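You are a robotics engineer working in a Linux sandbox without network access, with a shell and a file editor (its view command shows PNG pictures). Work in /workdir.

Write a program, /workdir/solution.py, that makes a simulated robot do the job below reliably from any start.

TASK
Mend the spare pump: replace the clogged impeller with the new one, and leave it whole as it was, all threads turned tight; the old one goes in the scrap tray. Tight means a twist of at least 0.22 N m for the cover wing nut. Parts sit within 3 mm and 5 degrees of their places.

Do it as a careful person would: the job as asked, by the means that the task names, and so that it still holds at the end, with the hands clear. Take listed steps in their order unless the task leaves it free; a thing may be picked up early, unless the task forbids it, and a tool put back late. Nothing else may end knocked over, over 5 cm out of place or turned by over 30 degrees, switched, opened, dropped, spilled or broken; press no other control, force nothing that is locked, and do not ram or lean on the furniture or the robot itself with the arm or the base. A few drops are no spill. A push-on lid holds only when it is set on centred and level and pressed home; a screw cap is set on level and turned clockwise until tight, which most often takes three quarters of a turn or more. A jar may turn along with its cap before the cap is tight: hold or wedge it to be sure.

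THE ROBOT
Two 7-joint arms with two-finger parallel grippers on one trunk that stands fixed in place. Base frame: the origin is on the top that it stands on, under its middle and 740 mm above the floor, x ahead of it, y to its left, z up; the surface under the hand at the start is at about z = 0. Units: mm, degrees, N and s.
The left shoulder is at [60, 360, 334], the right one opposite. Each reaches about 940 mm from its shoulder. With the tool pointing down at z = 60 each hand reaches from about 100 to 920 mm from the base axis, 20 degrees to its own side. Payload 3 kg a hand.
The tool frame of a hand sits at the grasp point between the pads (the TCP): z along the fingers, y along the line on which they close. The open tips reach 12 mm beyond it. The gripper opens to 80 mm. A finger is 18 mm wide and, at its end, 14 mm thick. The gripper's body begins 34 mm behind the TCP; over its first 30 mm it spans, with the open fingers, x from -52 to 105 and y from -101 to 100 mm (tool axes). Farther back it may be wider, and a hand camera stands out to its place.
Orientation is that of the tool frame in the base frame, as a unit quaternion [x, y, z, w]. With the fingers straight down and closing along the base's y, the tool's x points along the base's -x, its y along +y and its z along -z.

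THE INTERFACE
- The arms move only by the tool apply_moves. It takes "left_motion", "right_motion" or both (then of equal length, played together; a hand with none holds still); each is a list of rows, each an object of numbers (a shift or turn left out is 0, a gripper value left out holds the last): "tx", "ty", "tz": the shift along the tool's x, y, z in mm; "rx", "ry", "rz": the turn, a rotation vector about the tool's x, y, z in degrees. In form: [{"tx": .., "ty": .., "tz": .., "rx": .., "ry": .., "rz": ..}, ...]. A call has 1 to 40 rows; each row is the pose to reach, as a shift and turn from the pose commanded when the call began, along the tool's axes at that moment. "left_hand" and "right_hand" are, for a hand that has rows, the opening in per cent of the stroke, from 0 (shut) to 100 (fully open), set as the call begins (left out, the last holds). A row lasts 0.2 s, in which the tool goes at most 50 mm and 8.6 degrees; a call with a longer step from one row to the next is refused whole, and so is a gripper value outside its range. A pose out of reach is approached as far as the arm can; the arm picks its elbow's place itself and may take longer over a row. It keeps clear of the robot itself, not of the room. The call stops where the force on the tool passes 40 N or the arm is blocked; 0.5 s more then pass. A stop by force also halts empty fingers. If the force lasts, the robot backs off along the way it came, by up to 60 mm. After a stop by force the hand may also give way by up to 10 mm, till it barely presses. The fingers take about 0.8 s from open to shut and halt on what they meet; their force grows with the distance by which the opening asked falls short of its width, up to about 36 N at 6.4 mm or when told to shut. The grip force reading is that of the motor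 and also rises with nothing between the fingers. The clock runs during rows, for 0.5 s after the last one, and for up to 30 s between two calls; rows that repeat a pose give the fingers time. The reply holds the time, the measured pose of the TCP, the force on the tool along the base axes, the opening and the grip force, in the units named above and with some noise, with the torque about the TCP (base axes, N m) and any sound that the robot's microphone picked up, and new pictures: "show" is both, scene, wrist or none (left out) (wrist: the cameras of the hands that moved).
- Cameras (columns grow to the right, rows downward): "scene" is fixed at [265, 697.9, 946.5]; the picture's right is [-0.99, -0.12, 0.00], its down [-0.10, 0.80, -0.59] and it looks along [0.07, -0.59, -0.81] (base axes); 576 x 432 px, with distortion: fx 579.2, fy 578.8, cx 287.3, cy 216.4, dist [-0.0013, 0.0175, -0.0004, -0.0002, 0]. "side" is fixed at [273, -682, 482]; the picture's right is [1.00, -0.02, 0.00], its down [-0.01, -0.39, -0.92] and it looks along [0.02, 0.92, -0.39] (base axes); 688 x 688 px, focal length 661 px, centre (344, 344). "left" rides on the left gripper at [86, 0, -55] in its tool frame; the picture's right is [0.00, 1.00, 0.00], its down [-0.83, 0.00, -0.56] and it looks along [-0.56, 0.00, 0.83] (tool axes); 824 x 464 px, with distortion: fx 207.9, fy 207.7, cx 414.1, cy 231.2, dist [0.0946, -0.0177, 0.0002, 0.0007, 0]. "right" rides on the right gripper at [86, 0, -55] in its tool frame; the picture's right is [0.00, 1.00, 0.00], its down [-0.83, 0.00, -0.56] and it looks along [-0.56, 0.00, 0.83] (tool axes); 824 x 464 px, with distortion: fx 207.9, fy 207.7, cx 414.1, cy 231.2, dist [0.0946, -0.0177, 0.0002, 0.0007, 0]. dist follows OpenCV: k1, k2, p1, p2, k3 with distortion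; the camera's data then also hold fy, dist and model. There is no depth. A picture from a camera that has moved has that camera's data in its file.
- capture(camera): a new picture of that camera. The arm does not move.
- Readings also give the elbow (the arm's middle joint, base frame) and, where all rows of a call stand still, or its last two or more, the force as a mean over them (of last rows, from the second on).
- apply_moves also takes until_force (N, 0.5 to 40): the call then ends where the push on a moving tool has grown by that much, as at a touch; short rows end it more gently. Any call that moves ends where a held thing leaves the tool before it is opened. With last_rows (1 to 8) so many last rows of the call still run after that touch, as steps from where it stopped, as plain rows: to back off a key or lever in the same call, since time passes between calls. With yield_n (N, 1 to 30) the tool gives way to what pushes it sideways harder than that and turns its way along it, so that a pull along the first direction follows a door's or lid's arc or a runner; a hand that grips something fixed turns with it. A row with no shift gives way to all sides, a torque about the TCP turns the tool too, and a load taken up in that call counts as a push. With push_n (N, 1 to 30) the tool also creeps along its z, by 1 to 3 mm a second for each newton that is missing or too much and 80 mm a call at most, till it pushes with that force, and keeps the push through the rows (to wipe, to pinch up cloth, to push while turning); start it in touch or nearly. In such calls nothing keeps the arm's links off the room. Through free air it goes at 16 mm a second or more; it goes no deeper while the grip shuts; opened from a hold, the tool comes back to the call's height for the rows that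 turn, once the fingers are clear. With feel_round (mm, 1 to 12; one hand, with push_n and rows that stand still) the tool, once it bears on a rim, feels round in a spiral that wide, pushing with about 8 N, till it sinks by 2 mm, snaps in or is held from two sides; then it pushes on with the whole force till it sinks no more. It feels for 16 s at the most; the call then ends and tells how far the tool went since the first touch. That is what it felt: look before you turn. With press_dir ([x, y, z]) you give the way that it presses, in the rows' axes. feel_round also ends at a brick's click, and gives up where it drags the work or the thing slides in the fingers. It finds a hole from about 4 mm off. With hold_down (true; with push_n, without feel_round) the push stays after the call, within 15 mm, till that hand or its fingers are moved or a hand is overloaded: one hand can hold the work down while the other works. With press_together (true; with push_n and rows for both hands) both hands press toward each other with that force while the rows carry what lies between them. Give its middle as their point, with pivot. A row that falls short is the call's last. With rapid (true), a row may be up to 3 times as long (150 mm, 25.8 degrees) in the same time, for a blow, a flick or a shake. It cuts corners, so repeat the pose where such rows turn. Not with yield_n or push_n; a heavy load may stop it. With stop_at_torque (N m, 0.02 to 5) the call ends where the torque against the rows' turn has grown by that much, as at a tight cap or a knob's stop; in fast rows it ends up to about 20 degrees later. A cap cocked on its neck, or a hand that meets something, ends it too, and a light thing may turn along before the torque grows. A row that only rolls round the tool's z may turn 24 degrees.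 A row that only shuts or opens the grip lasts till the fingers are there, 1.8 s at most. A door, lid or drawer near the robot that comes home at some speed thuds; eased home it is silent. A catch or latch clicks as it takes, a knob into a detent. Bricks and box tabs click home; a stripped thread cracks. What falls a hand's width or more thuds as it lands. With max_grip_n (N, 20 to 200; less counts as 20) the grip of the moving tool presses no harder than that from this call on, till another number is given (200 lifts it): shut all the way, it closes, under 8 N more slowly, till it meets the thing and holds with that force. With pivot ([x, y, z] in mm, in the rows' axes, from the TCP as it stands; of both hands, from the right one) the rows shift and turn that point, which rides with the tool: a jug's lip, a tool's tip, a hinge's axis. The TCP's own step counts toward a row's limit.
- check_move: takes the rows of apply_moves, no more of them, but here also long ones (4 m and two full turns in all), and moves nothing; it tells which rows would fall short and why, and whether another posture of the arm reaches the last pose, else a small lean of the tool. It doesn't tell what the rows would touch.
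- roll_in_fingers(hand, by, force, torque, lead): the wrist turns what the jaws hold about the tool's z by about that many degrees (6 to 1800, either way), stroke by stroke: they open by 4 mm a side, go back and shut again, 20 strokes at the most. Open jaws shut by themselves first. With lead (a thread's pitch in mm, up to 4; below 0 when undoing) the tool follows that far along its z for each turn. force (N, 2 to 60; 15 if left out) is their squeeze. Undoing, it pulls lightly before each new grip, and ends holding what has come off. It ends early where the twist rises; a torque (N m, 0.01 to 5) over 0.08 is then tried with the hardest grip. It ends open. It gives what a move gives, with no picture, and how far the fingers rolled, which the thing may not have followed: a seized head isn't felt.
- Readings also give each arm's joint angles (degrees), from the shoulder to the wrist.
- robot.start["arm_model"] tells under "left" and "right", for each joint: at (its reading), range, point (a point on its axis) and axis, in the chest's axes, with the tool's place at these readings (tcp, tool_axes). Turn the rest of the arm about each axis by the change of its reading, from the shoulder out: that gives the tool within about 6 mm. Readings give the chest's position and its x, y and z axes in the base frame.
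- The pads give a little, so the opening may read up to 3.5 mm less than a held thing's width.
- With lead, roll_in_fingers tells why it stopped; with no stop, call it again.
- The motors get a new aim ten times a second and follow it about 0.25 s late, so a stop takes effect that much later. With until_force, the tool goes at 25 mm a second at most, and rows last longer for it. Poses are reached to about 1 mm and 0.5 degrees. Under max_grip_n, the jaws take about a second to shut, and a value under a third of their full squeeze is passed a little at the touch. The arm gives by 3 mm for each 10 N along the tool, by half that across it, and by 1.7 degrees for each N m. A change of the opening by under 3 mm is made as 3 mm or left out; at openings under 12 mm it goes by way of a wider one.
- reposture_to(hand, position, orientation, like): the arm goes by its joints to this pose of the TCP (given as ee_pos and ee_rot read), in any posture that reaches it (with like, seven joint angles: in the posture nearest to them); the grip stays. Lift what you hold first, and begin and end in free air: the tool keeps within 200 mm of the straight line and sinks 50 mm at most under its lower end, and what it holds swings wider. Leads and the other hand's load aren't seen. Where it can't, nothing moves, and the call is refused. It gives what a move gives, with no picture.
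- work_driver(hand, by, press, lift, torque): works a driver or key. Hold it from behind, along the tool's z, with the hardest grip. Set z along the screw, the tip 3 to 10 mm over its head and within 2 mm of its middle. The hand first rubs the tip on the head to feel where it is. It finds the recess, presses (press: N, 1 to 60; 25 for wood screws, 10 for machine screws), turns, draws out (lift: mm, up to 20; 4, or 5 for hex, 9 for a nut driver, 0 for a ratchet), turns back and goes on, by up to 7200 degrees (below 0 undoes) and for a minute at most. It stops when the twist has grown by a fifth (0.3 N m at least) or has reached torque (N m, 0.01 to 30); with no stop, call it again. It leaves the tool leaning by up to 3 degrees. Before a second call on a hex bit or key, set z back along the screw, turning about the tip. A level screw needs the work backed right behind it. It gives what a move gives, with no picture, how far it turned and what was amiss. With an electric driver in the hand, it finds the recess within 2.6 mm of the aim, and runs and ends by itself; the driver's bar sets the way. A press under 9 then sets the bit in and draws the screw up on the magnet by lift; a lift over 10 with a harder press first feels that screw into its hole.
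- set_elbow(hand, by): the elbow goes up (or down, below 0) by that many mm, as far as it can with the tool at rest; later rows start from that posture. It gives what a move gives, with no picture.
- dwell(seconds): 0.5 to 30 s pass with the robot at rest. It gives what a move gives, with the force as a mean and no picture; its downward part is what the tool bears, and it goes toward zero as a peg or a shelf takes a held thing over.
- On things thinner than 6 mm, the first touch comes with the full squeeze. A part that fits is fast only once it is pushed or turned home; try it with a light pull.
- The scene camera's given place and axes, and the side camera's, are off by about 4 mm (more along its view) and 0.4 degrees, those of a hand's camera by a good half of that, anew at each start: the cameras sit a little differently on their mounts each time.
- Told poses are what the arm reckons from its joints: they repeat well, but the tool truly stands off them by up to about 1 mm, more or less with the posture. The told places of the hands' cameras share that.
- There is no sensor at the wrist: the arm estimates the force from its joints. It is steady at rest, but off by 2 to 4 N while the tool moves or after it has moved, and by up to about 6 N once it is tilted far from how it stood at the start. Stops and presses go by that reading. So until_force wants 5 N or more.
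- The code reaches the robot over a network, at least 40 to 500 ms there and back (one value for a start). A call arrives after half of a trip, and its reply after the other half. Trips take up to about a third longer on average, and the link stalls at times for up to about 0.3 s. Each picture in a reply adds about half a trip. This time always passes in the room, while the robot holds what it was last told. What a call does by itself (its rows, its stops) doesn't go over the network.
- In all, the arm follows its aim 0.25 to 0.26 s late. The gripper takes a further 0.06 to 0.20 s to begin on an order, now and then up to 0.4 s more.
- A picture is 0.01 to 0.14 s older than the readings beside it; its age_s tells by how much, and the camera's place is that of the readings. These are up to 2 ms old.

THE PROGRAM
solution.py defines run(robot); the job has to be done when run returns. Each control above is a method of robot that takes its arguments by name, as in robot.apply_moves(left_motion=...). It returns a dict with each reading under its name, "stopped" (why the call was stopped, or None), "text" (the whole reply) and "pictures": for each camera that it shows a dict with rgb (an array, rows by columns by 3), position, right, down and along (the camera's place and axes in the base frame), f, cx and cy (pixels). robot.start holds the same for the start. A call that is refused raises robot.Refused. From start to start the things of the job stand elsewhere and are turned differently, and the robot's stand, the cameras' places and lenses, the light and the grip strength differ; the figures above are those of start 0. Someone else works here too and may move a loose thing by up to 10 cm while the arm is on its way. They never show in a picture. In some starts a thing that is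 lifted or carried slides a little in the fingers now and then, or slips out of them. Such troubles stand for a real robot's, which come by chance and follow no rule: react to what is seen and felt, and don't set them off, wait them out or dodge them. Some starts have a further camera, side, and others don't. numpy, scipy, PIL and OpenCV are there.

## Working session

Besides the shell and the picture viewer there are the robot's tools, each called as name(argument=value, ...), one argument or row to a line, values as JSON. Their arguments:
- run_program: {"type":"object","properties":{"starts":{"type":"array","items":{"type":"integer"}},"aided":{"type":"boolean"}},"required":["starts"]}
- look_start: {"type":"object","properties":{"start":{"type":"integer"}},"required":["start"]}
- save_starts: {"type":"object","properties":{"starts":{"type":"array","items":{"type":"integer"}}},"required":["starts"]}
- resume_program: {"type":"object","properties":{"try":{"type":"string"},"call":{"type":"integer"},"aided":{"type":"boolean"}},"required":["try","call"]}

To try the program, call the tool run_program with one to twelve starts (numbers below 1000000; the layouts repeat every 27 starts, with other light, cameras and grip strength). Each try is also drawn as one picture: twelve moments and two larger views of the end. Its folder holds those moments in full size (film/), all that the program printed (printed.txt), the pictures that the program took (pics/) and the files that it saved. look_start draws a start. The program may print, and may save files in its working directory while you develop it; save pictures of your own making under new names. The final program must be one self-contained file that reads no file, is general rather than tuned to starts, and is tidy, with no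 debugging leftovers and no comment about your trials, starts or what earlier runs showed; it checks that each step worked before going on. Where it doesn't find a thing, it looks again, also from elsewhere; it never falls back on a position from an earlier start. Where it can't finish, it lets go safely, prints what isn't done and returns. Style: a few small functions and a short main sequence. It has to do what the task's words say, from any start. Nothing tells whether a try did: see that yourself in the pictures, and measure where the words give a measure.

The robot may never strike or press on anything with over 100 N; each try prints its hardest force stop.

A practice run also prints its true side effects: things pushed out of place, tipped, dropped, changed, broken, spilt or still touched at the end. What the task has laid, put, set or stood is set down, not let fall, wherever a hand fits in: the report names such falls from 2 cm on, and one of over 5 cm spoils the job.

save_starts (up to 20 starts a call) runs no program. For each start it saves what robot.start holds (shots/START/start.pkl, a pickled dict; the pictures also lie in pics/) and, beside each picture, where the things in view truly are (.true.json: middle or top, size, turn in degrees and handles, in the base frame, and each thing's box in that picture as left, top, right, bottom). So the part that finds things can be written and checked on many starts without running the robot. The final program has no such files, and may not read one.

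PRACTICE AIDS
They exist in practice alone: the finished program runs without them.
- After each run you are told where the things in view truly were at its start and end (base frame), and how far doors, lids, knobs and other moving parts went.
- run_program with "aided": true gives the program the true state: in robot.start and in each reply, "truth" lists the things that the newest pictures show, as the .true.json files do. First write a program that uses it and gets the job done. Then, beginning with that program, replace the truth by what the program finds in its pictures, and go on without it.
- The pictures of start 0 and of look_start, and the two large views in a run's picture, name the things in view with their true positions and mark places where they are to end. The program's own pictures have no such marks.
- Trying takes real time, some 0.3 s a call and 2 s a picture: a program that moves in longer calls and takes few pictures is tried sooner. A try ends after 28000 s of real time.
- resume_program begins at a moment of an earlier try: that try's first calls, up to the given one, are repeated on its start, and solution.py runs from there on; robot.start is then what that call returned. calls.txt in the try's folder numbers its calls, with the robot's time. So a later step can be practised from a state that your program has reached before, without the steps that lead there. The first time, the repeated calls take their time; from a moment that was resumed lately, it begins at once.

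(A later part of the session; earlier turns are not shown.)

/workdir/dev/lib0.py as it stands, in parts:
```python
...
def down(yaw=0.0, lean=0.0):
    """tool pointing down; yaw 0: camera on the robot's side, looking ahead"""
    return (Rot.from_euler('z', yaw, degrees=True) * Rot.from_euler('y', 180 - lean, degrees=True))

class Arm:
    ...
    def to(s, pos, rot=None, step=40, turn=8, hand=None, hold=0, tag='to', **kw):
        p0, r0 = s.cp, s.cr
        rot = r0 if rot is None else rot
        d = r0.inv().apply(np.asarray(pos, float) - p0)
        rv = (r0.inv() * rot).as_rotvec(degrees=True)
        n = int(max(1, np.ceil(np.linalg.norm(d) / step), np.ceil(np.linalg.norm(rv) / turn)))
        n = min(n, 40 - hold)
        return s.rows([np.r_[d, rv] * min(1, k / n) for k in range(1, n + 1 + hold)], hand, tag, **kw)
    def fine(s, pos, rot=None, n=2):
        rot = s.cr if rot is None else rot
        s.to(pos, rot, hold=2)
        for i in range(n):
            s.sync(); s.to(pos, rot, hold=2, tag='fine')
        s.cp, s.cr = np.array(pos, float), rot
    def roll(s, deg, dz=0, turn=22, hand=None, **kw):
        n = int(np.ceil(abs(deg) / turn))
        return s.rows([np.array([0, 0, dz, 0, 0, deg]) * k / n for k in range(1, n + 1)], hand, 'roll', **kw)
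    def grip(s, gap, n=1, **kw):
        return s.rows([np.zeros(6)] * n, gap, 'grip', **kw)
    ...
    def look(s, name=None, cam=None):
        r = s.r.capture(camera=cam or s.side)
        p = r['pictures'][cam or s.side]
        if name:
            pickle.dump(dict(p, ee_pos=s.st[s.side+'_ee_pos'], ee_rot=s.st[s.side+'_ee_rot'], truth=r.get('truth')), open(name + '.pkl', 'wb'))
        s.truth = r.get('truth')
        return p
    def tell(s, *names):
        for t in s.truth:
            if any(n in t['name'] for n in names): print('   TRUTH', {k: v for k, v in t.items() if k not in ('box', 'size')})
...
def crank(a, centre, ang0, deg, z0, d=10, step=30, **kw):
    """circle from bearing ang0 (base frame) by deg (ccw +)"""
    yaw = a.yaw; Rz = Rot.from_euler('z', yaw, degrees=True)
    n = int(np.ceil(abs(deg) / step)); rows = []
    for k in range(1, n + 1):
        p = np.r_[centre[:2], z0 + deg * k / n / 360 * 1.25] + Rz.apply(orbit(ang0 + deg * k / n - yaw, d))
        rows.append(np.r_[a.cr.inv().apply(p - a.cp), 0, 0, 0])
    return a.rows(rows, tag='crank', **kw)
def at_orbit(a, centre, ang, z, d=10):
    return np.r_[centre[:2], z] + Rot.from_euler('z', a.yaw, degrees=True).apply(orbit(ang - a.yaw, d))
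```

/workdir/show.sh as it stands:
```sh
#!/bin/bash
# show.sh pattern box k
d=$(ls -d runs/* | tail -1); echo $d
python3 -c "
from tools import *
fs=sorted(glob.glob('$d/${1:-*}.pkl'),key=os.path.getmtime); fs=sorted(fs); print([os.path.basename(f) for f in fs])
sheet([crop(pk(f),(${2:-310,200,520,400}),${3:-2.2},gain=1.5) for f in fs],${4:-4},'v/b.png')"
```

run_program(
  starts=[0],
  aided=true,
)

```text
start 0: the program ran to its end; ended at 52 s after 36 calls; force stops 0; side effects: none; picture: runs/008_start0/film.png
truly, at the start (base frame, mm): new impeller middle [138.0, -53.0, 15.0], turned -27.0 degrees; pump cover middle [245.0, 150.0, 106.0], turned -90.0 degrees; shaft cap middle [245.0, 150.0, 105.0], turned -90.0 degrees; cover wing nut middle [245.0, 218.0, 105.0], turned -90.0 degrees; cover wing nut middle [245.0, 82.0, 105.0], turned -90.0 degrees; scrap top [307.0, -58.0, 4.0], turned -76.0 degrees; pump leaflet middle [567.0, 267.0, 133.0], turned -73.0 degrees
truly, at the end (base frame, mm): new impeller middle [138.0, -53.0, 15.0], turned -27.0 degrees; pump cover middle [245.0, 150.0, 106.0], turned -90.0 degrees; shaft cap middle [245.0, 150.0, 105.0], turned -90.0 degrees; cover wing nut middle [245.0, 218.0, 105.0], turned -90.0 degrees; cover wing nut middle [245.0, 82.0, 113.0], turned -52.0 degrees; scrap top [307.0, -58.0, 4.0], turned -76.0 degrees; spare pump body middle [258.0, 150.0, 53.0], turned -90.0 degrees; scrap tray middle [307.0, -58.0, 14.0], turned -76.0 degrees; penlight middle [190.0, -210.0, 11.0], turned 1.0 degrees; pump leaflet middle [567.0, 267.0, 133.0], turned -73.0 degrees; grease tub middle [30.0, -170.0, 35.0], turned -86.0 degrees
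116.0]}
   TRUTH {'name': 'cover wing nut', 'centre': [245.0, 82.0, 109.0], 'yaw': -57.0, 'tilt': 0, 'foot_top_z': [98.0, 120.0]}
crank    t=35.2 p=[253.5, 101.5, 122.4] d=[ 0.4  0.5 -0.6] e=[ 0.  -0.2 90. ] F=[2.1, 0.5, -1.1] M=[0.12, -0.18, -0.06] gap=0.0 gf=27.3 q7=-14.4 
   TRUTH {'name': 'cover wing nut', 'centre': [245.0, 218.0, 105.0], 'yaw': -90.0, 'tilt': 0, 'foot_top_z': [94.0, 116.0]}
   TRUTH {'name': 'cover wing nut', 'centre': [245.0, 82.0, 110.0], 'yaw': -57.0, 'tilt': 0, 'foot_top_z': [99.0, 121.0]}
crank    t=38.5 p=[254.6, 100.9, 123.8] d=[ 1.5 -0.1 -0.5] e=[ 0.  -0.2 90. ] F=[3.0, -1.8, -1.4] M=[0.19, -0.16, 0.01] gap=0.0 gf=27.2 q7=-15.5 
   TRUTH {'name': 'cover wing nut', 'centre': [245.0, 218.0, 105.0], 'yaw': -90.0, 'tilt': 0, 'foot_top_z': [94.0, 116.0]}
   TRUTH {'name': 'cover wing nut', 'centre': [245.0, 82.0, 111.0], 'yaw': -60.0, 'tilt': 0, 'foot_top_z': [100.0, 123.0]}
crank    t=41.8 p=[252.9, 100.5, 124.9] d=[-0.2 -0.5 -0.6] e=[ 0.  -0.2 90. ] F=[-0.1, 0.6, -0.9] M=[0.01, -0.13, 0.01] gap=0.0 gf=27.3 q7=-15.5 
   TRUTH {'name': 'cover wing nut', 'centre': [245.0, 218.0, 105.0], 'yaw': -90.0, 'tilt': 0, 'foot_top_z': [94.0, 116.0]}
   TRUTH {'name': 'cover wing nut', 'centre': [245.0, 82.0, 113.0], 'yaw': -51.0, 'tilt': 0, 'foot_top_z': [101.0, 124.0]}
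crank    t=45.1 p=[252.9, 100.8, 126.3] d=[-0.2 -0.2 -0.5] e=[ 0.  -0.2 90. ] F=[0.0, 0.7, -0.3] M=[-0.19, -0.13, -0.11] gap=0.0 gf=27.5 q7=-15.5 
   TRUTH {'name': 'cover wing nut', 'centre': [245.0, 218.0, 105.0], 'yaw': -90.0, 'tilt': 0, 'foot_top_z': [94.0, 116.0]}
   TRUTH {'name': 'cover wing nut', 'centre': [245.0, 82.0, 113.0], 'yaw': -52.0, 'tilt': 0, 'foot_top_z': [101.0, 124.0]}
crank    t=48.5 p=[253.3, 101.1, 128.0] d=[0.2 0.1 0. ] e=[ 0.  -0.2 90. ] F=[-0.3, -0.1, -1.4] M=[-0.08, -0.22, -0.17] gap=0.0 gf=27.0 q7=-15.6 
   TRUTH {'name': 'cover wing nut', 'centre': [245.0, 218.0, 105.0], 'yaw': -90.0, 'tilt': 0, 'foot_top_z': [94.0, 116.0]}
   TRUTH {'name': 'cover wing nut', 'centre': [245.0, 82.0, 113.0], 'yaw': -53.0, 'tilt': 0, 'foot_top_z': [101.0, 124.0]}
crank    t=51.8 p=[252.8, 100.6, 128.4] d=[-0.3 -0.4 -0.8] e=[ 0.  -0.2 90. ] F=[0.3, -0.5, -0.1] M=[0.02, -0.07, -0.01] gap=0.0 gf=27.4 q7=-15.5 
   TRUTH {'name': 'cover wing nut', 'centre': [245.0, 218.0, 105.0], 'yaw': -90.0, 'tilt': 0, 'foot_top_z': [94.0, 116.0]}
   TRUTH {'name': 'cover wing nut', 'centre': [245.0, 82.0, 113.0], 'yaw': -52.0, 'tilt': 0, 'foot_top_z': [101.0, 124.0]}
81.4675304889679
```

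```bash
cd /workdir; cat $(ls -d runs/* | tail -1)/printed.txt | tr -d "'" | grep -v 218.0; ./show.sh
```

```text
to       t=2.4 p=[300.2, 50.0, 299.5] d=[ 0.2  0.  -0.5] e=[ 0.   0.1 45. ] F=[-1.5, 0.3, 0.9] M=[-0.08, -0.24, -0.08] gap=80.0 gf=0.1 q7=11.5 
to       t=4.2 p=[244.4, 81.7, 140.1] d=[-0.6 -0.3  0.1] e=[ 0.1 -0.1 90.2] F=[-1.3, -0.3, -0.2] M=[0.11, -0.33, 0.02] gap=40.0 gf=0.0 q7=-18.9 
to       t=5.7 p=[244.6, 81.6, 107.7] d=[-0.4 -0.4 -0.3] e=[ 0.2  0.  90. ] F=[-0.8, 0.2, 0.5] M=[-0.06, -0.21, -0.02] gap=40.0 gf=0.1 q7=-15.9 
grip     t=7.0 p=[245.0, 81.6, 107.8] d=[ 0.  -0.4 -0.2] e=[ 0.2  0.  89.8] F=[1.2, 0.0, 0.6] M=[0.01, -0.29, -0.11] gap=16.0 gf=35.8 q7=-15.7 
roll     t=8.0 p=[245.1, 81.4, 107.8] d=[ 0.1 -0.6 -0.2] e=[ 0.   0.  97.3] F=[-1.0, 0.3, 0.4] M=[-0.07, -0.18, -0.16] gap=16.0 gf=36.0 q7=-22.5 
roll     t=9.1 p=[245.1, 81.3, 107.8] d=[ 0.1 -0.7 -0.2] e=[  0.   0. 105.] F=[-2.3, -0.6, 1.2] M=[-0.02, -0.1, -0.08] gap=15.4 gf=36.0 q7=-29.5 
roll     t=10.2 p=[245.3, 81.5, 107.8] d=[ 0.3 -0.5 -0.2] e=[  0.    0.  112.3] F=[-2.0, -0.3, 1.4] M=[-0.09, -0.39, -0.21] gap=15.0 gf=36.0 q7=-36.5 
roll     t=11.2 p=[245.3, 81.5, 107.8] d=[ 0.3 -0.5 -0.2] e=[  0.    0.  119.9] F=[-1.9, 0.4, 0.8] M=[0.08, -0.14, -0.15] gap=15.0 gf=36.6 q7=-43.6 
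roll     t=12.3 p=[245.4, 81.5, 107.8] d=[ 0.4 -0.5 -0.2] e=[  0.    0.  127.3] F=[-1.6, -2.0, 1.1] M=[0.12, -0.22, 0.01] gap=15.0 gf=35.8 q7=-50.5 
roll     t=13.4 p=[245.4, 81.6, 107.8] d=[ 0.4 -0.4 -0.2] e=[ -0.    0.  135.1] F=[-1.4, 0.3, -0.2] M=[-0.14, -0.25, 0.01] gap=15.0 gf=35.6 q7=-57.7 
roll     t=14.6 p=[245.5, 81.8, 108.0] d=[ 0.5 -0.2 -0.2] e=[   0.     0.  -179.7] F=[-0.4, -1.0, 1.1] M=[0.06, -0.34, -0.01] gap=15.0 gf=36.1 q7=-100.5 
   TRUTH {name: cover wing nut, centre: [245.0, 82.0, 105.0], yaw: -23.0, tilt: 0, foot_top_z: [94.0, 117.0]}
grip     t=16.0 p=[244.3, 81.7, 108.1] d=[-0.7 -0.3 -0.1] e=[   0.     0.  -179.9] F=[0.0, -0.3, 0.3] M=[-0.01, -0.19, -0.07] gap=40.0 gf=0.1 q7=-100.3 
to       t=16.9 p=[245.1, 81.7, 134.9] d=[ 0.1 -0.3 -0.1] e=[   0.     0.  -179.9] F=[-0.8, -0.4, -0.6] M=[-0.02, -0.2, -0.05] gap=40.0 gf=0.1 q7=-104.2 
to       t=19.9 p=[245.0, 81.6, 134.5] d=[ 0.  -0.4 -0.5] e=[ 0.  -0.2 89.8] F=[-0.6, 0.7, -0.6] M=[-0.11, -0.25, -0.02] gap=0.0 gf=27.4 q7=-17.0 
to       t=20.8 p=[253.3, 100.3, 134.5] d=[ 0.2 -0.7 -0.5] e=[ 0.1 -0.1 90. ] F=[-2.4, -0.8, -0.3] M=[0.12, -0.37, -0.14] gap=0.0 gf=27.4 q7=-16.0 
to       t=21.9 p=[252.8, 101.2, 117.7] d=[-0.3  0.2 -0.3] e=[ 0.  -0.2 90. ] F=[-0.9, -1.3, 0.3] M=[0.21, -0.13, -0.03] gap=0.0 gf=27.0 q7=-14.3 
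crank    t=25.2 p=[254.1, 100.6, 119.3] d=[ 1.  -0.4  0. ] e=[ 0.  -0.2 90. ] F=[2.6, -0.7, -1.4] M=[-0.12, -0.13, 0.05] gap=0.0 gf=27.7 q7=-14.4 
   TRUTH {name: cover wing nut, centre: [245.0, 82.0, 106.0], yaw: -56.0, tilt: 0, foot_top_z: [95.0, 118.0]}
crank    t=28.5 p=[254.0, 101.2, 120.1] d=[ 0.9  0.2 -0.4] e=[ 0.  -0.2 90. ] F=[1.3, -1.1, -1.7] M=[0.05, -0.15, -0.12] gap=0.0 gf=27.4 q7=-14.4 
   TRUTH {name: cover wing nut, centre: [245.0, 82.0, 108.0], yaw: -58.0, tilt: 0, foot_top_z: [96.0, 119.0]}
crank    t=31.8 p=[253.9, 101.1, 121.7] d=[ 0.8  0.1 -0. ] e=[-0.1 -0.1 90. ] F=[3.0, -1.1, 0.2] M=[0.06, -0.08, -0.04] gap=0.0 gf=27.6 q7=-14.4 
   TRUTH {name: cover wing nut, centre: [245.0, 82.0, 109.0], yaw: -57.0, tilt: 0, foot_top_z: [98.0, 120.0]}
crank    t=35.2 p=[253.5, 101.5, 122.4] d=[ 0.4  0.5 -0.6] e=[ 0.  -0.2 90. ] F=[2.1, 0.5, -1.1] M=[0.12, -0.18, -0.06] gap=0.0 gf=27.3 q7=-14.4 
   TRUTH {name: cover wing nut, centre: [245.0, 82.0, 110.0], yaw: -57.0, tilt: 0, foot_top_z: [99.0, 121.0]}
crank    t=38.5 p=[254.6, 100.9, 123.8] d=[ 1.5 -0.1 -0.5] e=[ 0.  -0.2 90. ] F=[3.0, -1.8, -1.4] M=[0.19, -0.16, 0.01] gap=0.0 gf=27.2 q7=-15.5 
   TRUTH {name: cover wing nut, centre: [245.0, 82.0, 111.0], yaw: -60.0, tilt: 0, foot_top_z: [100.0, 123.0]}
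crank    t=41.8 p=[252.9, 100.5, 124.9] d=[-0.2 -0.5 -0.6] e=[ 0.  -0.2 90. ] F=[-0.1, 0.6, -0.9] M=[0.01, -0.13, 0.01] gap=0.0 gf=27.3 q7=-15.5 
   TRUTH {name: cover wing nut, centre: [245.0, 82.0, 113.0], yaw: -51.0, tilt: 0, foot_top_z: [101.0, 124.0]}
crank    t=45.1 p=[252.9, 100.8, 126.3] d=[-0.2 -0.2 -0.5] e=[ 0.  -0.2 90. ] F=[0.0, 0.7, -0.3] M=[-0.19, -0.13, -0.11] gap=0.0 gf=27.5 q7=-15.5 
   TRUTH {name: cover wing nut, centre: [245.0, 82.0, 113.0], yaw: -52.0, tilt: 0, foot_top_z: [101.0, 124.0]}
crank    t=48.5 p=[253.3, 101.1, 128.0] d=[0.2 0.1 0. ] e=[ 0.  -0.2 90. ] F=[-0.3, -0.1, -1.4] M=[-0.08, -0.22, -0.17] gap=0.0 gf=27.0 q7=-15.6 
   TRUTH {name: cover wing nut, centre: [245.0, 82.0, 113.0], yaw: -53.0, tilt: 0, foot_top_z: [101.0, 124.0]}
crank    t=51.8 p=[252.8, 100.6, 128.4] d=[-0.3 -0.4 -0.8] e=[ 0.  -0.2 90. ] F=[0.3, -0.5, -0.1] M=[0.02, -0.07, -0.01] gap=0.0 gf=27.4 q7=-15.5 
   TRUTH {name: cover wing nut, centre: [245.0, 82.0, 113.0], yaw: -52.0, tilt: 0, foot_top_z: [101.0, 124.0]}
81.4675304889679
runs/008_start0
['n00.pkl', 'n01.pkl', 'n10.pkl', 'n11.pkl', 'n12.pkl', 'n13.pkl', 'n14.pkl', 'n15.pkl', 'n16.pkl', 'n17.pkl', 'n18.pkl']
```

View /workdir/v/b.png

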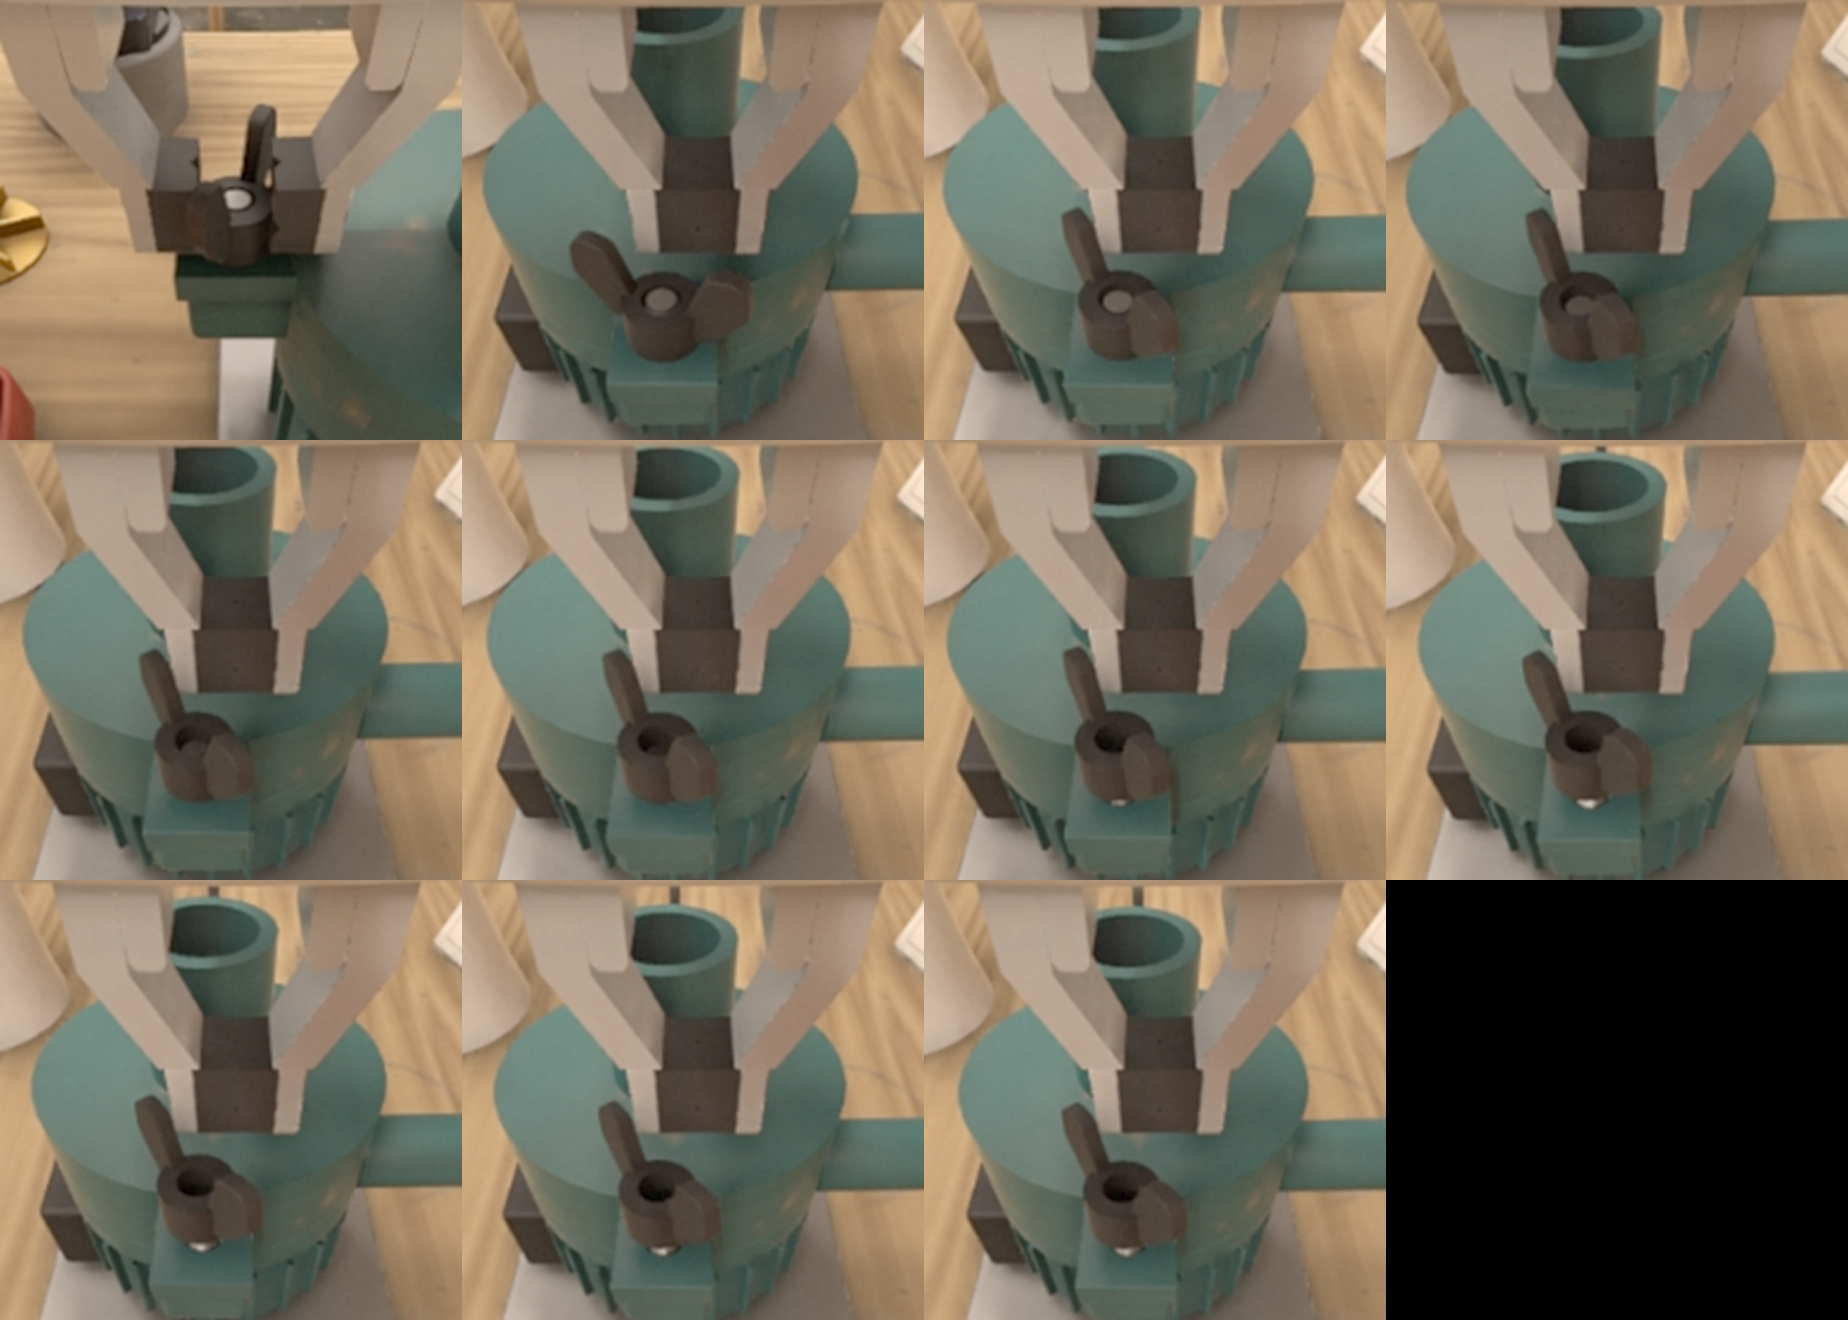

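```bash
cd /workdir; cat >> dev/lib0.py <<'E'
def thing(a, name, near):
    return min([t for t in a.truth if name in t['name']], key=lambda t: np.linalg.norm(np.array(t['centre'][:2]) - near[:2]))
def fold(yaw, ref): return (yaw - ref + 90) % 180 - 90 + ref
def setdown(a, xy, z, gap, rot=None):
    a.to([*xy, a.cp[2]], rot)
    a.to([*xy, z + 6], hold=1)
    a.to([*xy, z - 4], step=2, until_force=5)
    a.grip(gap)
    a.to([*xy, z + 60])
E
cat > dev/e6.py <<'E'
def run(robot):
    a = Arm(robot, 'right'); n = np.array([245, 82, 0.]); c = np.array([245, 150, 0.])
    a.to(a.cp + [0, 0, 22])
    a.to([245, 82, 150], down(128), hand=40)
    a.to([245, 82, 114], step=12, hold=1)
    a.grip(0)
    a.to([245, 82, 130], step=4); a.look('a0'); a.tell('nut')
    a.to([245, 82, 170])
    setdown(a, [430, -170], 13.5, 40, down(90)); a.look('a1'); a.tell('nut')
    n = np.array([245, 218, 0.])
    a.to([430, -170, 180]); a.to([245, 218, 180]); a.to([245, 218, 140])
    a.to([245, 218, 108], step=12, hold=1)
    a.grip(0); a.roll(-45, turn=8); a.grip(40); a.to([245, 218, 135])
    a.to([245, 218, 135], down(90), hand=0)
    ang = 90 + 23 + 70; z = 118.
    a.to(at_orbit(a, n, ang, 135)); a.to(at_orbit(a, n, ang, z), step=10)
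    crank(a, n, ang, 1080, z); crank(a, n, ang, 1080, z + 3.75); crank(a, n, ang, 250, z + 7)
    a.look('a2'); a.tell('nut')
    a.to(a.cp + [0, 0, 22])
    a.to([245, 218, 150], down(fold(thing(a, 'nut', n)['yaw'], 90)), hand=40)
    a.to([245, 218, 114], step=12, hold=1)
    a.grip(0)
    a.to([245, 218, 130], step=4); a.look('a3'); a.tell('nut')
    a.to([245, 218, 170])
    setdown(a, [430, -240], 13.5, 40, down(90))
    a.to([430, -240, 200]); a.to([245, 150, 200], down(0), hand=60)
    a.to([245, 150, 122], step=15, hold=1)
    a.grip(0)
    for k in range(4): a.to(a.cp + [0, 0, 4], step=2, hold=2)
    a.look('a4'); a.tell('pump cover')
    a.to([245, 150, 190], step=15)
    a.look('a5'); a.tell('pump cover')
    setdown(a, [440, 90], 42, 60, down(0)); a.look('a6'); a.tell('pump cover')
    a.to([440, 90, 200]); a.to([245, 150, 200]); a.look('a7')
    a.to([245, 150, 150], hand=40); a.look('a8'); a.tell('impeller', 'cap', 'body')
E
cat dev/lib0.py dev/e6.py > solution.py
```

```text
(no output)
```

resume_program(
  try="008_start0",
  call=35,
  aided=true,
)

```text
start 0: the program ran to its end; ended at 155 s after 62 calls; force stops 0; side effects: none; picture: runs/009_start0/film.png
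truly, at the start (base frame, mm): new impeller middle [138.0, -53.0, 15.0], turned -27.0 degrees; pump cover middle [245.0, 150.0, 106.0], turned -90.0 degrees; shaft cap middle [245.0, 150.0, 105.0], turned -90.0 degrees; cover wing nut middle [245.0, 218.0, 105.0], turned -90.0 degrees; cover wing nut middle [245.0, 82.0, 105.0], turned -90.0 degrees; scrap top [307.0, -58.0, 4.0], turned -76.0 degrees; pump leaflet middle [567.0, 267.0, 133.0], turned -73.0 degrees
truly, at the end (base frame, mm): new impeller middle [138.0, -53.0, 15.0], turned -27.0 degrees; pump cover middle [440.0, 90.0, 26.0], turned -90.0 degrees; shaft cap middle [245.0, 150.0, 105.0], turned -90.0 degrees; cover wing nut middle [429.0, -240.0, 11.0], turned 89.0 degrees; cover wing nut middle [430.0, -171.0, 11.0], turned -88.0 degrees; clogged impeller middle [245.0, 150.0, 81.0], turned -90.0 degrees; scrap top [307.0, -58.0, 4.0], turned -76.0 degrees; spare pump body middle [258.0, 150.0, 53.0], turned -90.0 degrees; scrap tray middle [307.0, -58.0, 14.0], turned -76.0 degrees; pump leaflet middle [567.0, 267.0, 133.0], turned -73.0 degrees; penlight middle [190.0, -210.0, 11.0], turned 1.0 degrees; grease tub middle [30.0, -170.0, 35.0], turned -86.0 degrees
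35.7 q7=89.5 
   TRUTH {'name': 'pump cover', 'centre': [245.0, 149.0, 122.0], 'yaw': -90.0, 'tilt': 0, 'foot_top_z': [97.0, 148.0]}
to       t=140.6 p=[245.0, 148.5, 191.5] d=[ 0.  -1.5  1.5] e=[ 0.1 -0.2 -0. ] F=[-1.8, -1.3, -4.7] M=[0.09, -0.51, 0.04] gap=38.1 gf=36.1 q7=83.6 
   TRUTH {'name': 'pump cover', 'centre': [245.0, 149.0, 173.0], 'yaw': -90.0, 'tilt': 0, 'foot_top_z': [148.0, 199.0]}
to       t=143.6 p=[439.0, 90.0, 191.9] d=[-1.   0.   1.9] e=[ 0.1 -0.2  0.1] F=[-1.8, -0.7, -3.9] M=[0.03, -0.3, 0.04] gap=38.1 gf=36.2 q7=65.7 
to       t=145.2 p=[439.4, 90.1, 49.1] d=[-0.6  0.1  1.1] e=[ 0.1 -0.2 -0. ] F=[-2.1, -0.4, -4.5] M=[-0.01, -0.43, -0.09] gap=38.1 gf=35.7 q7=74.3 
to       t=146.9 p=[439.4, 89.9, 43.4] d=[-0.6 -0.1  5.4] e=[ 0.  -0.2  0. ] F=[-1.3, -0.3, -2.8] M=[-0.07, -0.2, 0.0] gap=38.1 gf=35.9 q7=75.4 stopped in row 5 (right hand): the force on the tool changed by as much as was asked; the commanded pose now lies on the row's line, as far along as the tool got
       ["stopped in row 5 (right hand): the force on the tool changed by as much as was asked; the commanded pose now lies on the row's line, as far along as the tool got"]
grip     t=148.2 p=[439.5, 90.2, 43.5] d=[0.1 0.3 0.1] e=[ 0.  -0.2  0. ] F=[-1.2, -0.6, -0.1] M=[-0.03, -0.19, 0.0] gap=60.2 gf=0.0 q7=75.4 
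to       t=149.3 p=[439.7, 90.1, 102.1] d=[-0.3  0.1  0.1] e=[ 0.1 -0.2 -0. ] F=[-2.2, 0.4, -1.3] M=[-0.16, -0.26, -0.14] gap=60.2 gf=0.1 q7=71.6 
   TRUTH {'name': 'pump cover', 'centre': [440.0, 90.0, 26.0], 'yaw': -90.0, 'tilt': 0, 'foot_top_z': [0.0, 51.0]}
to       t=150.8 p=[440.5, 89.7, 200.3] d=[ 0.5 -0.3  0.3] e=[ 0.1 -0.2 -0. ] F=[-1.5, 0.5, -1.5] M=[-0.16, -0.28, -0.02] gap=60.2 gf=0.1 q7=65.1 
to       t=153.4 p=[246.1, 149.9, 200.4] d=[ 1.1 -0.1  0.4] e=[ 0.  -0.2  0. ] F=[-1.6, 0.1, 0.7] M=[0.01, -0.33, -0.04] gap=60.2 gf=0.0 q7=83.5 
to       t=154.9 p=[245.8, 149.8, 150.6] d=[ 0.8 -0.2  0.6] e=[ 0.  -0.2  0. ] F=[-1.4, -0.8, 0.6] M=[-0.08, -0.28, -0.12] gap=40.0 gf=0.0 q7=88.8 
   TRUTH {'name': 'new impeller', 'centre': [138.0, -53.0, 15.0], 'yaw': -27.0, 'tilt': 0, 'foot_top_z': [0.0, 30.0]}
   TRUTH {'name': 'shaft cap', 'centre': [245.0, 150.0, 105.0], 'yaw': -90.0, 'tilt': 0, 'foot_top_z': [97.0, 113.0]}
   TRUTH {'name': 'clogged impeller', 'centre': [245.0, 150.0, 81.0], 'yaw': -90.0, 'tilt': 0, 'foot_top_z': [66.0, 96.0]}
   TRUTH {'name': 'spare pump body', 'centre': [258.0, 150.0, 53.0], 'yaw': -90.0, 'tilt': 0, 'foot_top_z': [0.0, 106.0]}
```

```bash
cd /workdir; cat $(ls -d runs/* | tail -1)/printed.txt | tr -d "'" | grep -v '^to.*[0-9] $' ; grep -A8 'gap=3[0-9].*gf=3' $(ls -d runs/* | tail -1)/printed.txt | head -8;  ./show.sh '*' 280,90,550,400 1.7
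```

```text
grip     t=57.1 p=[244.7, 82.0, 114.2] d=[-0.3  0.   0.2] e=[1.00e-01 1.00e-01 1.28e+02] F=[-1.5, 0.5, -0.3] M=[-0.09, -0.32, -0.07] gap=16.0 gf=36.0 q7=-51.4 
   TRUTH {name: cover wing nut, centre: [245.0, 218.0, 105.0], yaw: -90.0, tilt: 0, foot_top_z: [94.0, 116.0]}
   TRUTH {name: cover wing nut, centre: [245.0, 82.0, 129.0], yaw: -50.0, tilt: 0, foot_top_z: [117.0, 140.0]}
to       t=67.0 p=[430.5, -170.6, 12.8] d=[ 0.5 -0.6  3.3] e=[ 0.1  0.1 90.2] F=[-1.3, -0.2, -0.5] M=[-0.06, -0.2, 0.06] gap=16.0 gf=35.4 q7=-55.8 stopped in row 5 (right hand): the force on the tool changed by as much as was asked; the commanded pose now lies on the rows line, as far along as the tool got
       ["stopped in row 5 (right hand): the force on the tool changed by as much as was asked; the commanded pose now lies on the rows line, as far along as the tool got"]
grip     t=68.0 p=[430.0, -170.7, 12.7] d=[-0.5 -0.1 -0.1] e=[ 0.1  0.1 90.2] F=[-0.3, -0.1, -0.6] M=[-0.1, 0.0, 0.0] gap=40.0 gf=0.2 q7=-55.8 
   TRUTH {name: cover wing nut, centre: [245.0, 218.0, 105.0], yaw: -90.0, tilt: 0, foot_top_z: [94.0, 116.0]}
   TRUTH {name: cover wing nut, centre: [430.0, -171.0, 11.0], yaw: -88.0, tilt: 0, foot_top_z: [0.0, 23.0]}
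grip     t=78.8 p=[245.2, 218.2, 107.2] d=[ 0.2  0.2 -0.8] e=[ 0.   0.2 90.1] F=[-2.9, -1.1, -0.3] M=[0.09, -0.12, -0.1] gap=16.0 gf=35.7 q7=-4.3 
roll     t=80.6 p=[245.0, 218.0, 107.3] d=[ 0.   0.  -0.7] e=[1.00e-01 1.00e-01 1.35e+02] F=[-4.7, -1.0, 1.4] M=[0.02, -0.3, -0.07] gap=15.0 gf=36.5 q7=-44.4 
grip     t=81.8 p=[245.9, 218.1, 107.2] d=[ 0.9  0.1 -0.8] e=[1.00e-01 1.00e-01 1.35e+02] F=[-1.4, -0.3, -0.1] M=[-0.05, -0.29, -0.06] gap=40.0 gf=0.1 q7=-44.5 
crank    t=95.1 p=[220.8, 218.6, 120.2] d=[-0.2  1.9 -1.5] e=[-0.2  0.1 89.8] F=[-0.9, 3.3, -0.8] M=[-0.13, -0.06, -0.02] gap=0.0 gf=27.0 q7=-1.7 
crank    t=103.1 p=[221.1, 218.1, 124.4] d=[ 0.1  1.4 -1.1] e=[-0.1  0.1 89.9] F=[-2.5, 1.4, -0.1] M=[-0.16, -0.25, -0.04] gap=0.0 gf=27.9 q7=-2.6 
crank    t=105.6 p=[250.7, 238.5, 124.7] d=[-0.1  1.5 -1.2] e=[-0.2  0.2 89.9] F=[0.2, -0.4, -1.3] M=[0.06, -0.09, -0.06] gap=0.0 gf=27.4 q7=-4.8 
   TRUTH {name: cover wing nut, centre: [245.0, 218.0, 113.0], yaw: 132.0, tilt: 0, foot_top_z: [101.0, 124.0]}
   TRUTH {name: cover wing nut, centre: [430.0, -171.0, 11.0], yaw: -88.0, tilt: 0, foot_top_z: [0.0, 23.0]}
grip     t=111.5 p=[244.8, 219.0, 112.7] d=[-0.2  1.  -1.3] e=[1.000e-01 0.000e+00 1.318e+02] F=[-1.0, -0.6, 0.9] M=[0.02, -0.11, -0.11] gap=16.0 gf=35.8 q7=-42.5 
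   TRUTH {name: cover wing nut, centre: [246.0, 218.0, 129.0], yaw: 131.0, tilt: 0, foot_top_z: [118.0, 140.0]}
   TRUTH {name: cover wing nut, centre: [430.0, -171.0, 11.0], yaw: -88.0, tilt: 0, foot_top_z: [0.0, 23.0]}
to       t=121.2 p=[429.2, -239.7, 12.3] d=[-0.8  0.3  2.8] e=[-0.   0.3 89.8] F=[-1.5, -0.7, 1.2] M=[0.01, -0.24, -0.09] gap=16.0 gf=36.1 q7=-56.3 stopped in row 5 (right hand): the force on the tool changed by as much as was asked; the commanded pose now lies on the rows line, as far along as the tool got
       ["stopped in row 5 (right hand): the force on the tool changed by as much as was asked; the commanded pose now lies on the rows line, as far along as the tool got"]
grip     t=122.5 p=[429.2, -239.7, 12.3] d=[0. 0. 0.] e=[-0.   0.3 89.8] F=[-1.1, -0.5, 1.0] M=[-0.02, -0.17, -0.08] gap=40.0 gf=0.0 q7=-56.4 
grip     t=132.8 p=[244.8, 149.3, 123.5] d=[-0.2 -0.7  1.5] e=[ 0.  -0.2  0. ] F=[-0.9, -1.3, 0.4] M=[0.15, -0.17, -0.07] gap=37.8 gf=36.2 q7=91.3 
   TRUTH {name: pump cover, centre: [245.0, 149.0, 122.0], yaw: -90.0, tilt: 0, foot_top_z: [97.0, 148.0]}
   TRUTH {name: pump cover, centre: [245.0, 149.0, 173.0], yaw: -90.0, tilt: 0, foot_top_z: [148.0, 199.0]}
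to       t=146.9 p=[439.4, 89.9, 43.4] d=[-0.6 -0.1  5.4] e=[ 0.  -0.2  0. ] F=[-1.3, -0.3, -2.8] M=[-0.07, -0.2, 0.0] gap=38.1 gf=35.9 q7=75.4 stopped in row 5 (right hand): the force on the tool changed by as much as was asked; the commanded pose now lies on the rows line, as far along as the tool got
       ["stopped in row 5 (right hand): the force on the tool changed by as much as was asked; the commanded pose now lies on the rows line, as far along as the tool got"]
grip     t=148.2 p=[439.5, 90.2, 43.5] d=[0.1 0.3 0.1] e=[ 0.  -0.2  0. ] F=[-1.2, -0.6, -0.1] M=[-0.03, -0.19, 0.0] gap=60.2 gf=0.0 q7=75.4 
   TRUTH {name: pump cover, centre: [440.0, 90.0, 26.0], yaw: -90.0, tilt: 0, foot_top_z: [0.0, 51.0]}
   TRUTH {name: new impeller, centre: [138.0, -53.0, 15.0], yaw: -27.0, tilt: 0, foot_top_z: [0.0, 30.0]}
   TRUTH {name: shaft cap, centre: [245.0, 150.0, 105.0], yaw: -90.0, tilt: 0, foot_top_z: [97.0, 113.0]}
   TRUTH {name: clogged impeller, centre: [245.0, 150.0, 81.0], yaw: -90.0, tilt: 0, foot_top_z: [66.0, 96.0]}
   TRUTH {name: spare pump body, centre: [258.0, 150.0, 53.0], yaw: -90.0, tilt: 0, foot_top_z: [0.0, 106.0]}
grip     t=132.8 p=[244.8, 149.3, 123.5] d=[-0.2 -0.7  1.5] e=[ 0.  -0.2  0. ] F=[-0.9, -1.3, 0.4] M=[0.15, -0.17, -0.07] gap=37.8 gf=36.2 q7=91.3 
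to       t=134.2 p=[244.6, 148.9, 126.1] d=[-0.4 -1.1  0.1] e=[ 0.1 -0.2 -0. ] F=[-1.2, -1.1, -4.9] M=[0.15, -0.29, -0.07] gap=37.8 gf=35.8 q7=91.0 
to       t=135.7 p=[245.4, 149.0, 131.9] d=[ 0.4 -1.   1.9] e=[ 0.1 -0.2 -0. ] F=[-2.1, 0.3, -5.2] M=[-0.1, -0.42, -0.2] gap=37.8 gf=35.8 q7=90.3 
to       t=137.2 p=[245.0, 149.0, 135.4] d=[ 0.  -1.   1.4] e=[ 0.1 -0.2 -0. ] F=[-2.3, -0.8, -3.7] M=[0.06, -0.37, -0.06] gap=37.8 gf=36.0 q7=89.9 
to       t=138.7 p=[244.8, 148.7, 139.2] d=[-0.2 -1.3  1.2] e=[ 0.1 -0.1 -0. ] F=[-1.1, -1.1, -5.7] M=[0.02, -0.17, -0.14] gap=37.8 gf=35.7 q7=89.5 
   TRUTH {'name': 'pump cover', 'centre': [245.0, 149.0, 122.0], 'yaw': -90.0, 'tilt': 0, 'foot_top_z': [97.0, 148.0]}
to       t=140.6 p=[245.0, 148.5, 191.5] d=[ 0.  -1.5  1.5] e=[ 0.1 -0.2 -0. ] F=[-1.8, -1.3, -4.7] M=[0.09, -0.51, 0.04] gap=38.1 gf=36.1 q7=83.6 
   TRUTH {'name': 'pump cover', 'centre': [245.0, 149.0, 173.0], 'yaw': -90.0, 'tilt': 0, 'foot_top_z': [148.0, 199.0]}
runs/009_start0
['a0.pkl', 'a1.pkl', 'a2.pkl', 'a3.pkl', 'a4.pkl', 'a5.pkl', 'a6.pkl', 'a7.pkl', 'a8.pkl']
```

View /workdir/v/b.png

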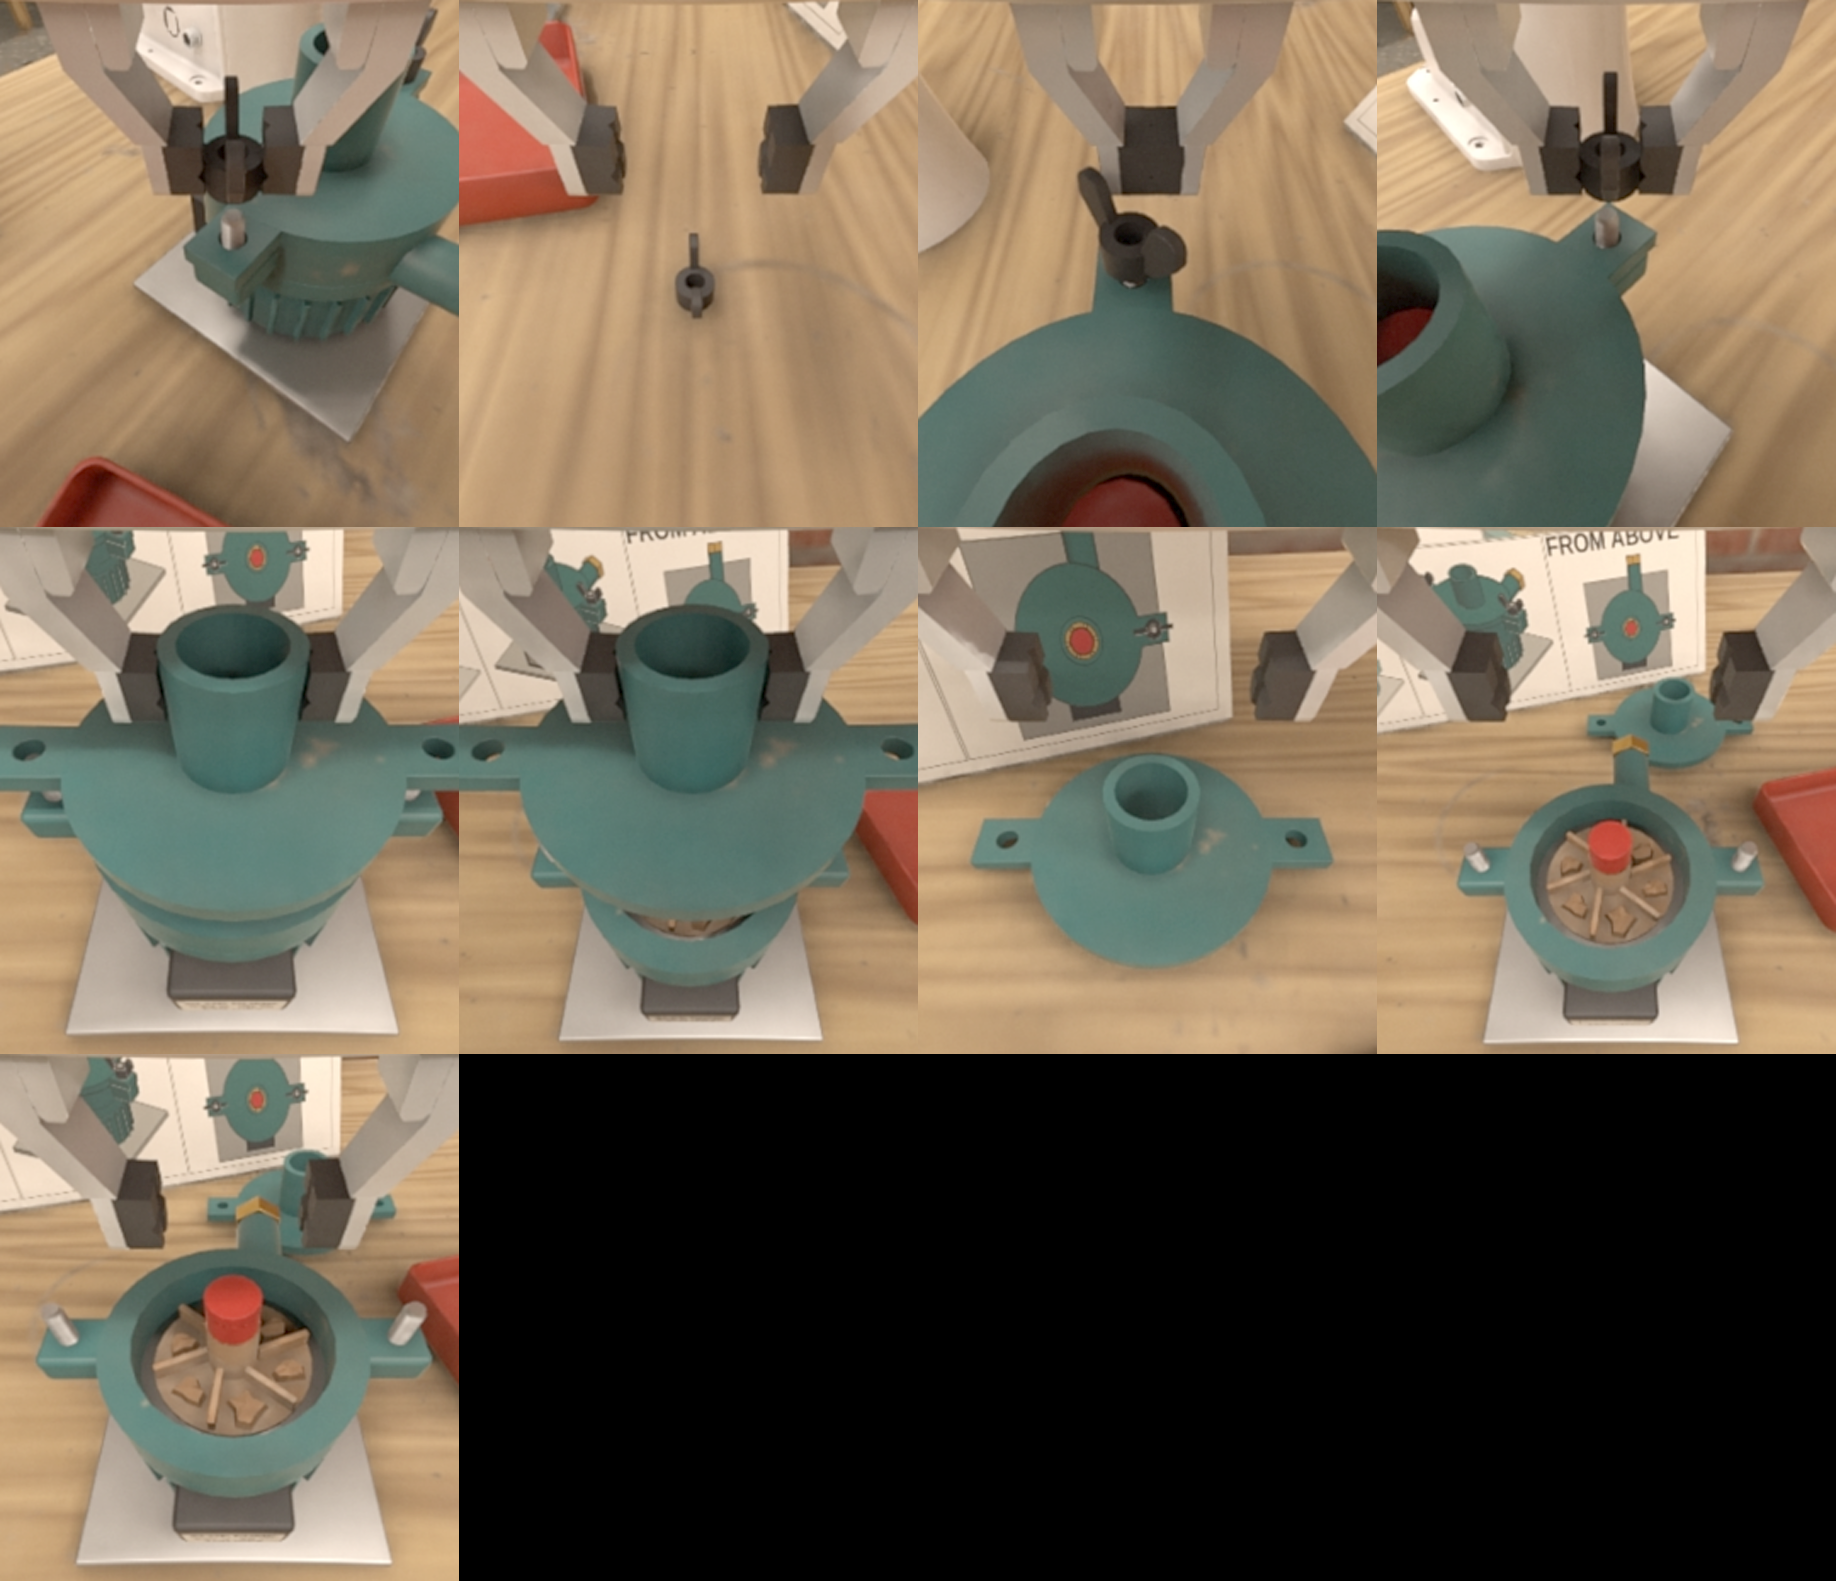

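```bash
cd /workdir; cat > dev/e7.py <<'E'
def run(robot):
    a = Arm(robot, 'right'); c = np.array([245, 150, 0.])
    a.fine([245, 150, 130], down(0), 1)
    a.fine([245, 150, 109.5], down(0), 1)
    a.grip(0); a.look('a0')
    for k in range(8): a.to(a.cp + [0, 0, 2], step=1, hold=2)
    a.look('a1'); a.tell('cap', 'clogged')
    if thing(a, 'cap', c)['centre'][2] < 110: return
    a.to([245, 150, 170]); a.look('a2')
    setdown(a, [430, -310], 12.5, 40, down(90)); a.look('a3'); a.tell('cap')
    a.to([430, -310, 200]); a.to([245, 150, 200], down(0)); a.to([245, 150, 140], hand=34); a.look('a4')
    a.fine([245, 150, 96], down(0), 1)
    a.grip(0)
    for k in range(6): a.to(a.cp + [0, 0, 3], step=1.5, hold=2)
    a.to([245, 150, 170], step=10); a.look('a5'); a.tell('clogged')
    setdown(a, [307, -58], 34, 40, down(90)); a.look('a6'); a.tell('clogged')
    a.to([307, -58, 180]); a.to([245, 150, 180], down(0)); a.to([245, 150, 130], hand=80); a.look('a7')
    a.to([300, 150, 130]); a.look('a8')
E
cat dev/lib0.py dev/e7.py > solution.py
```

```text
(no output)
```

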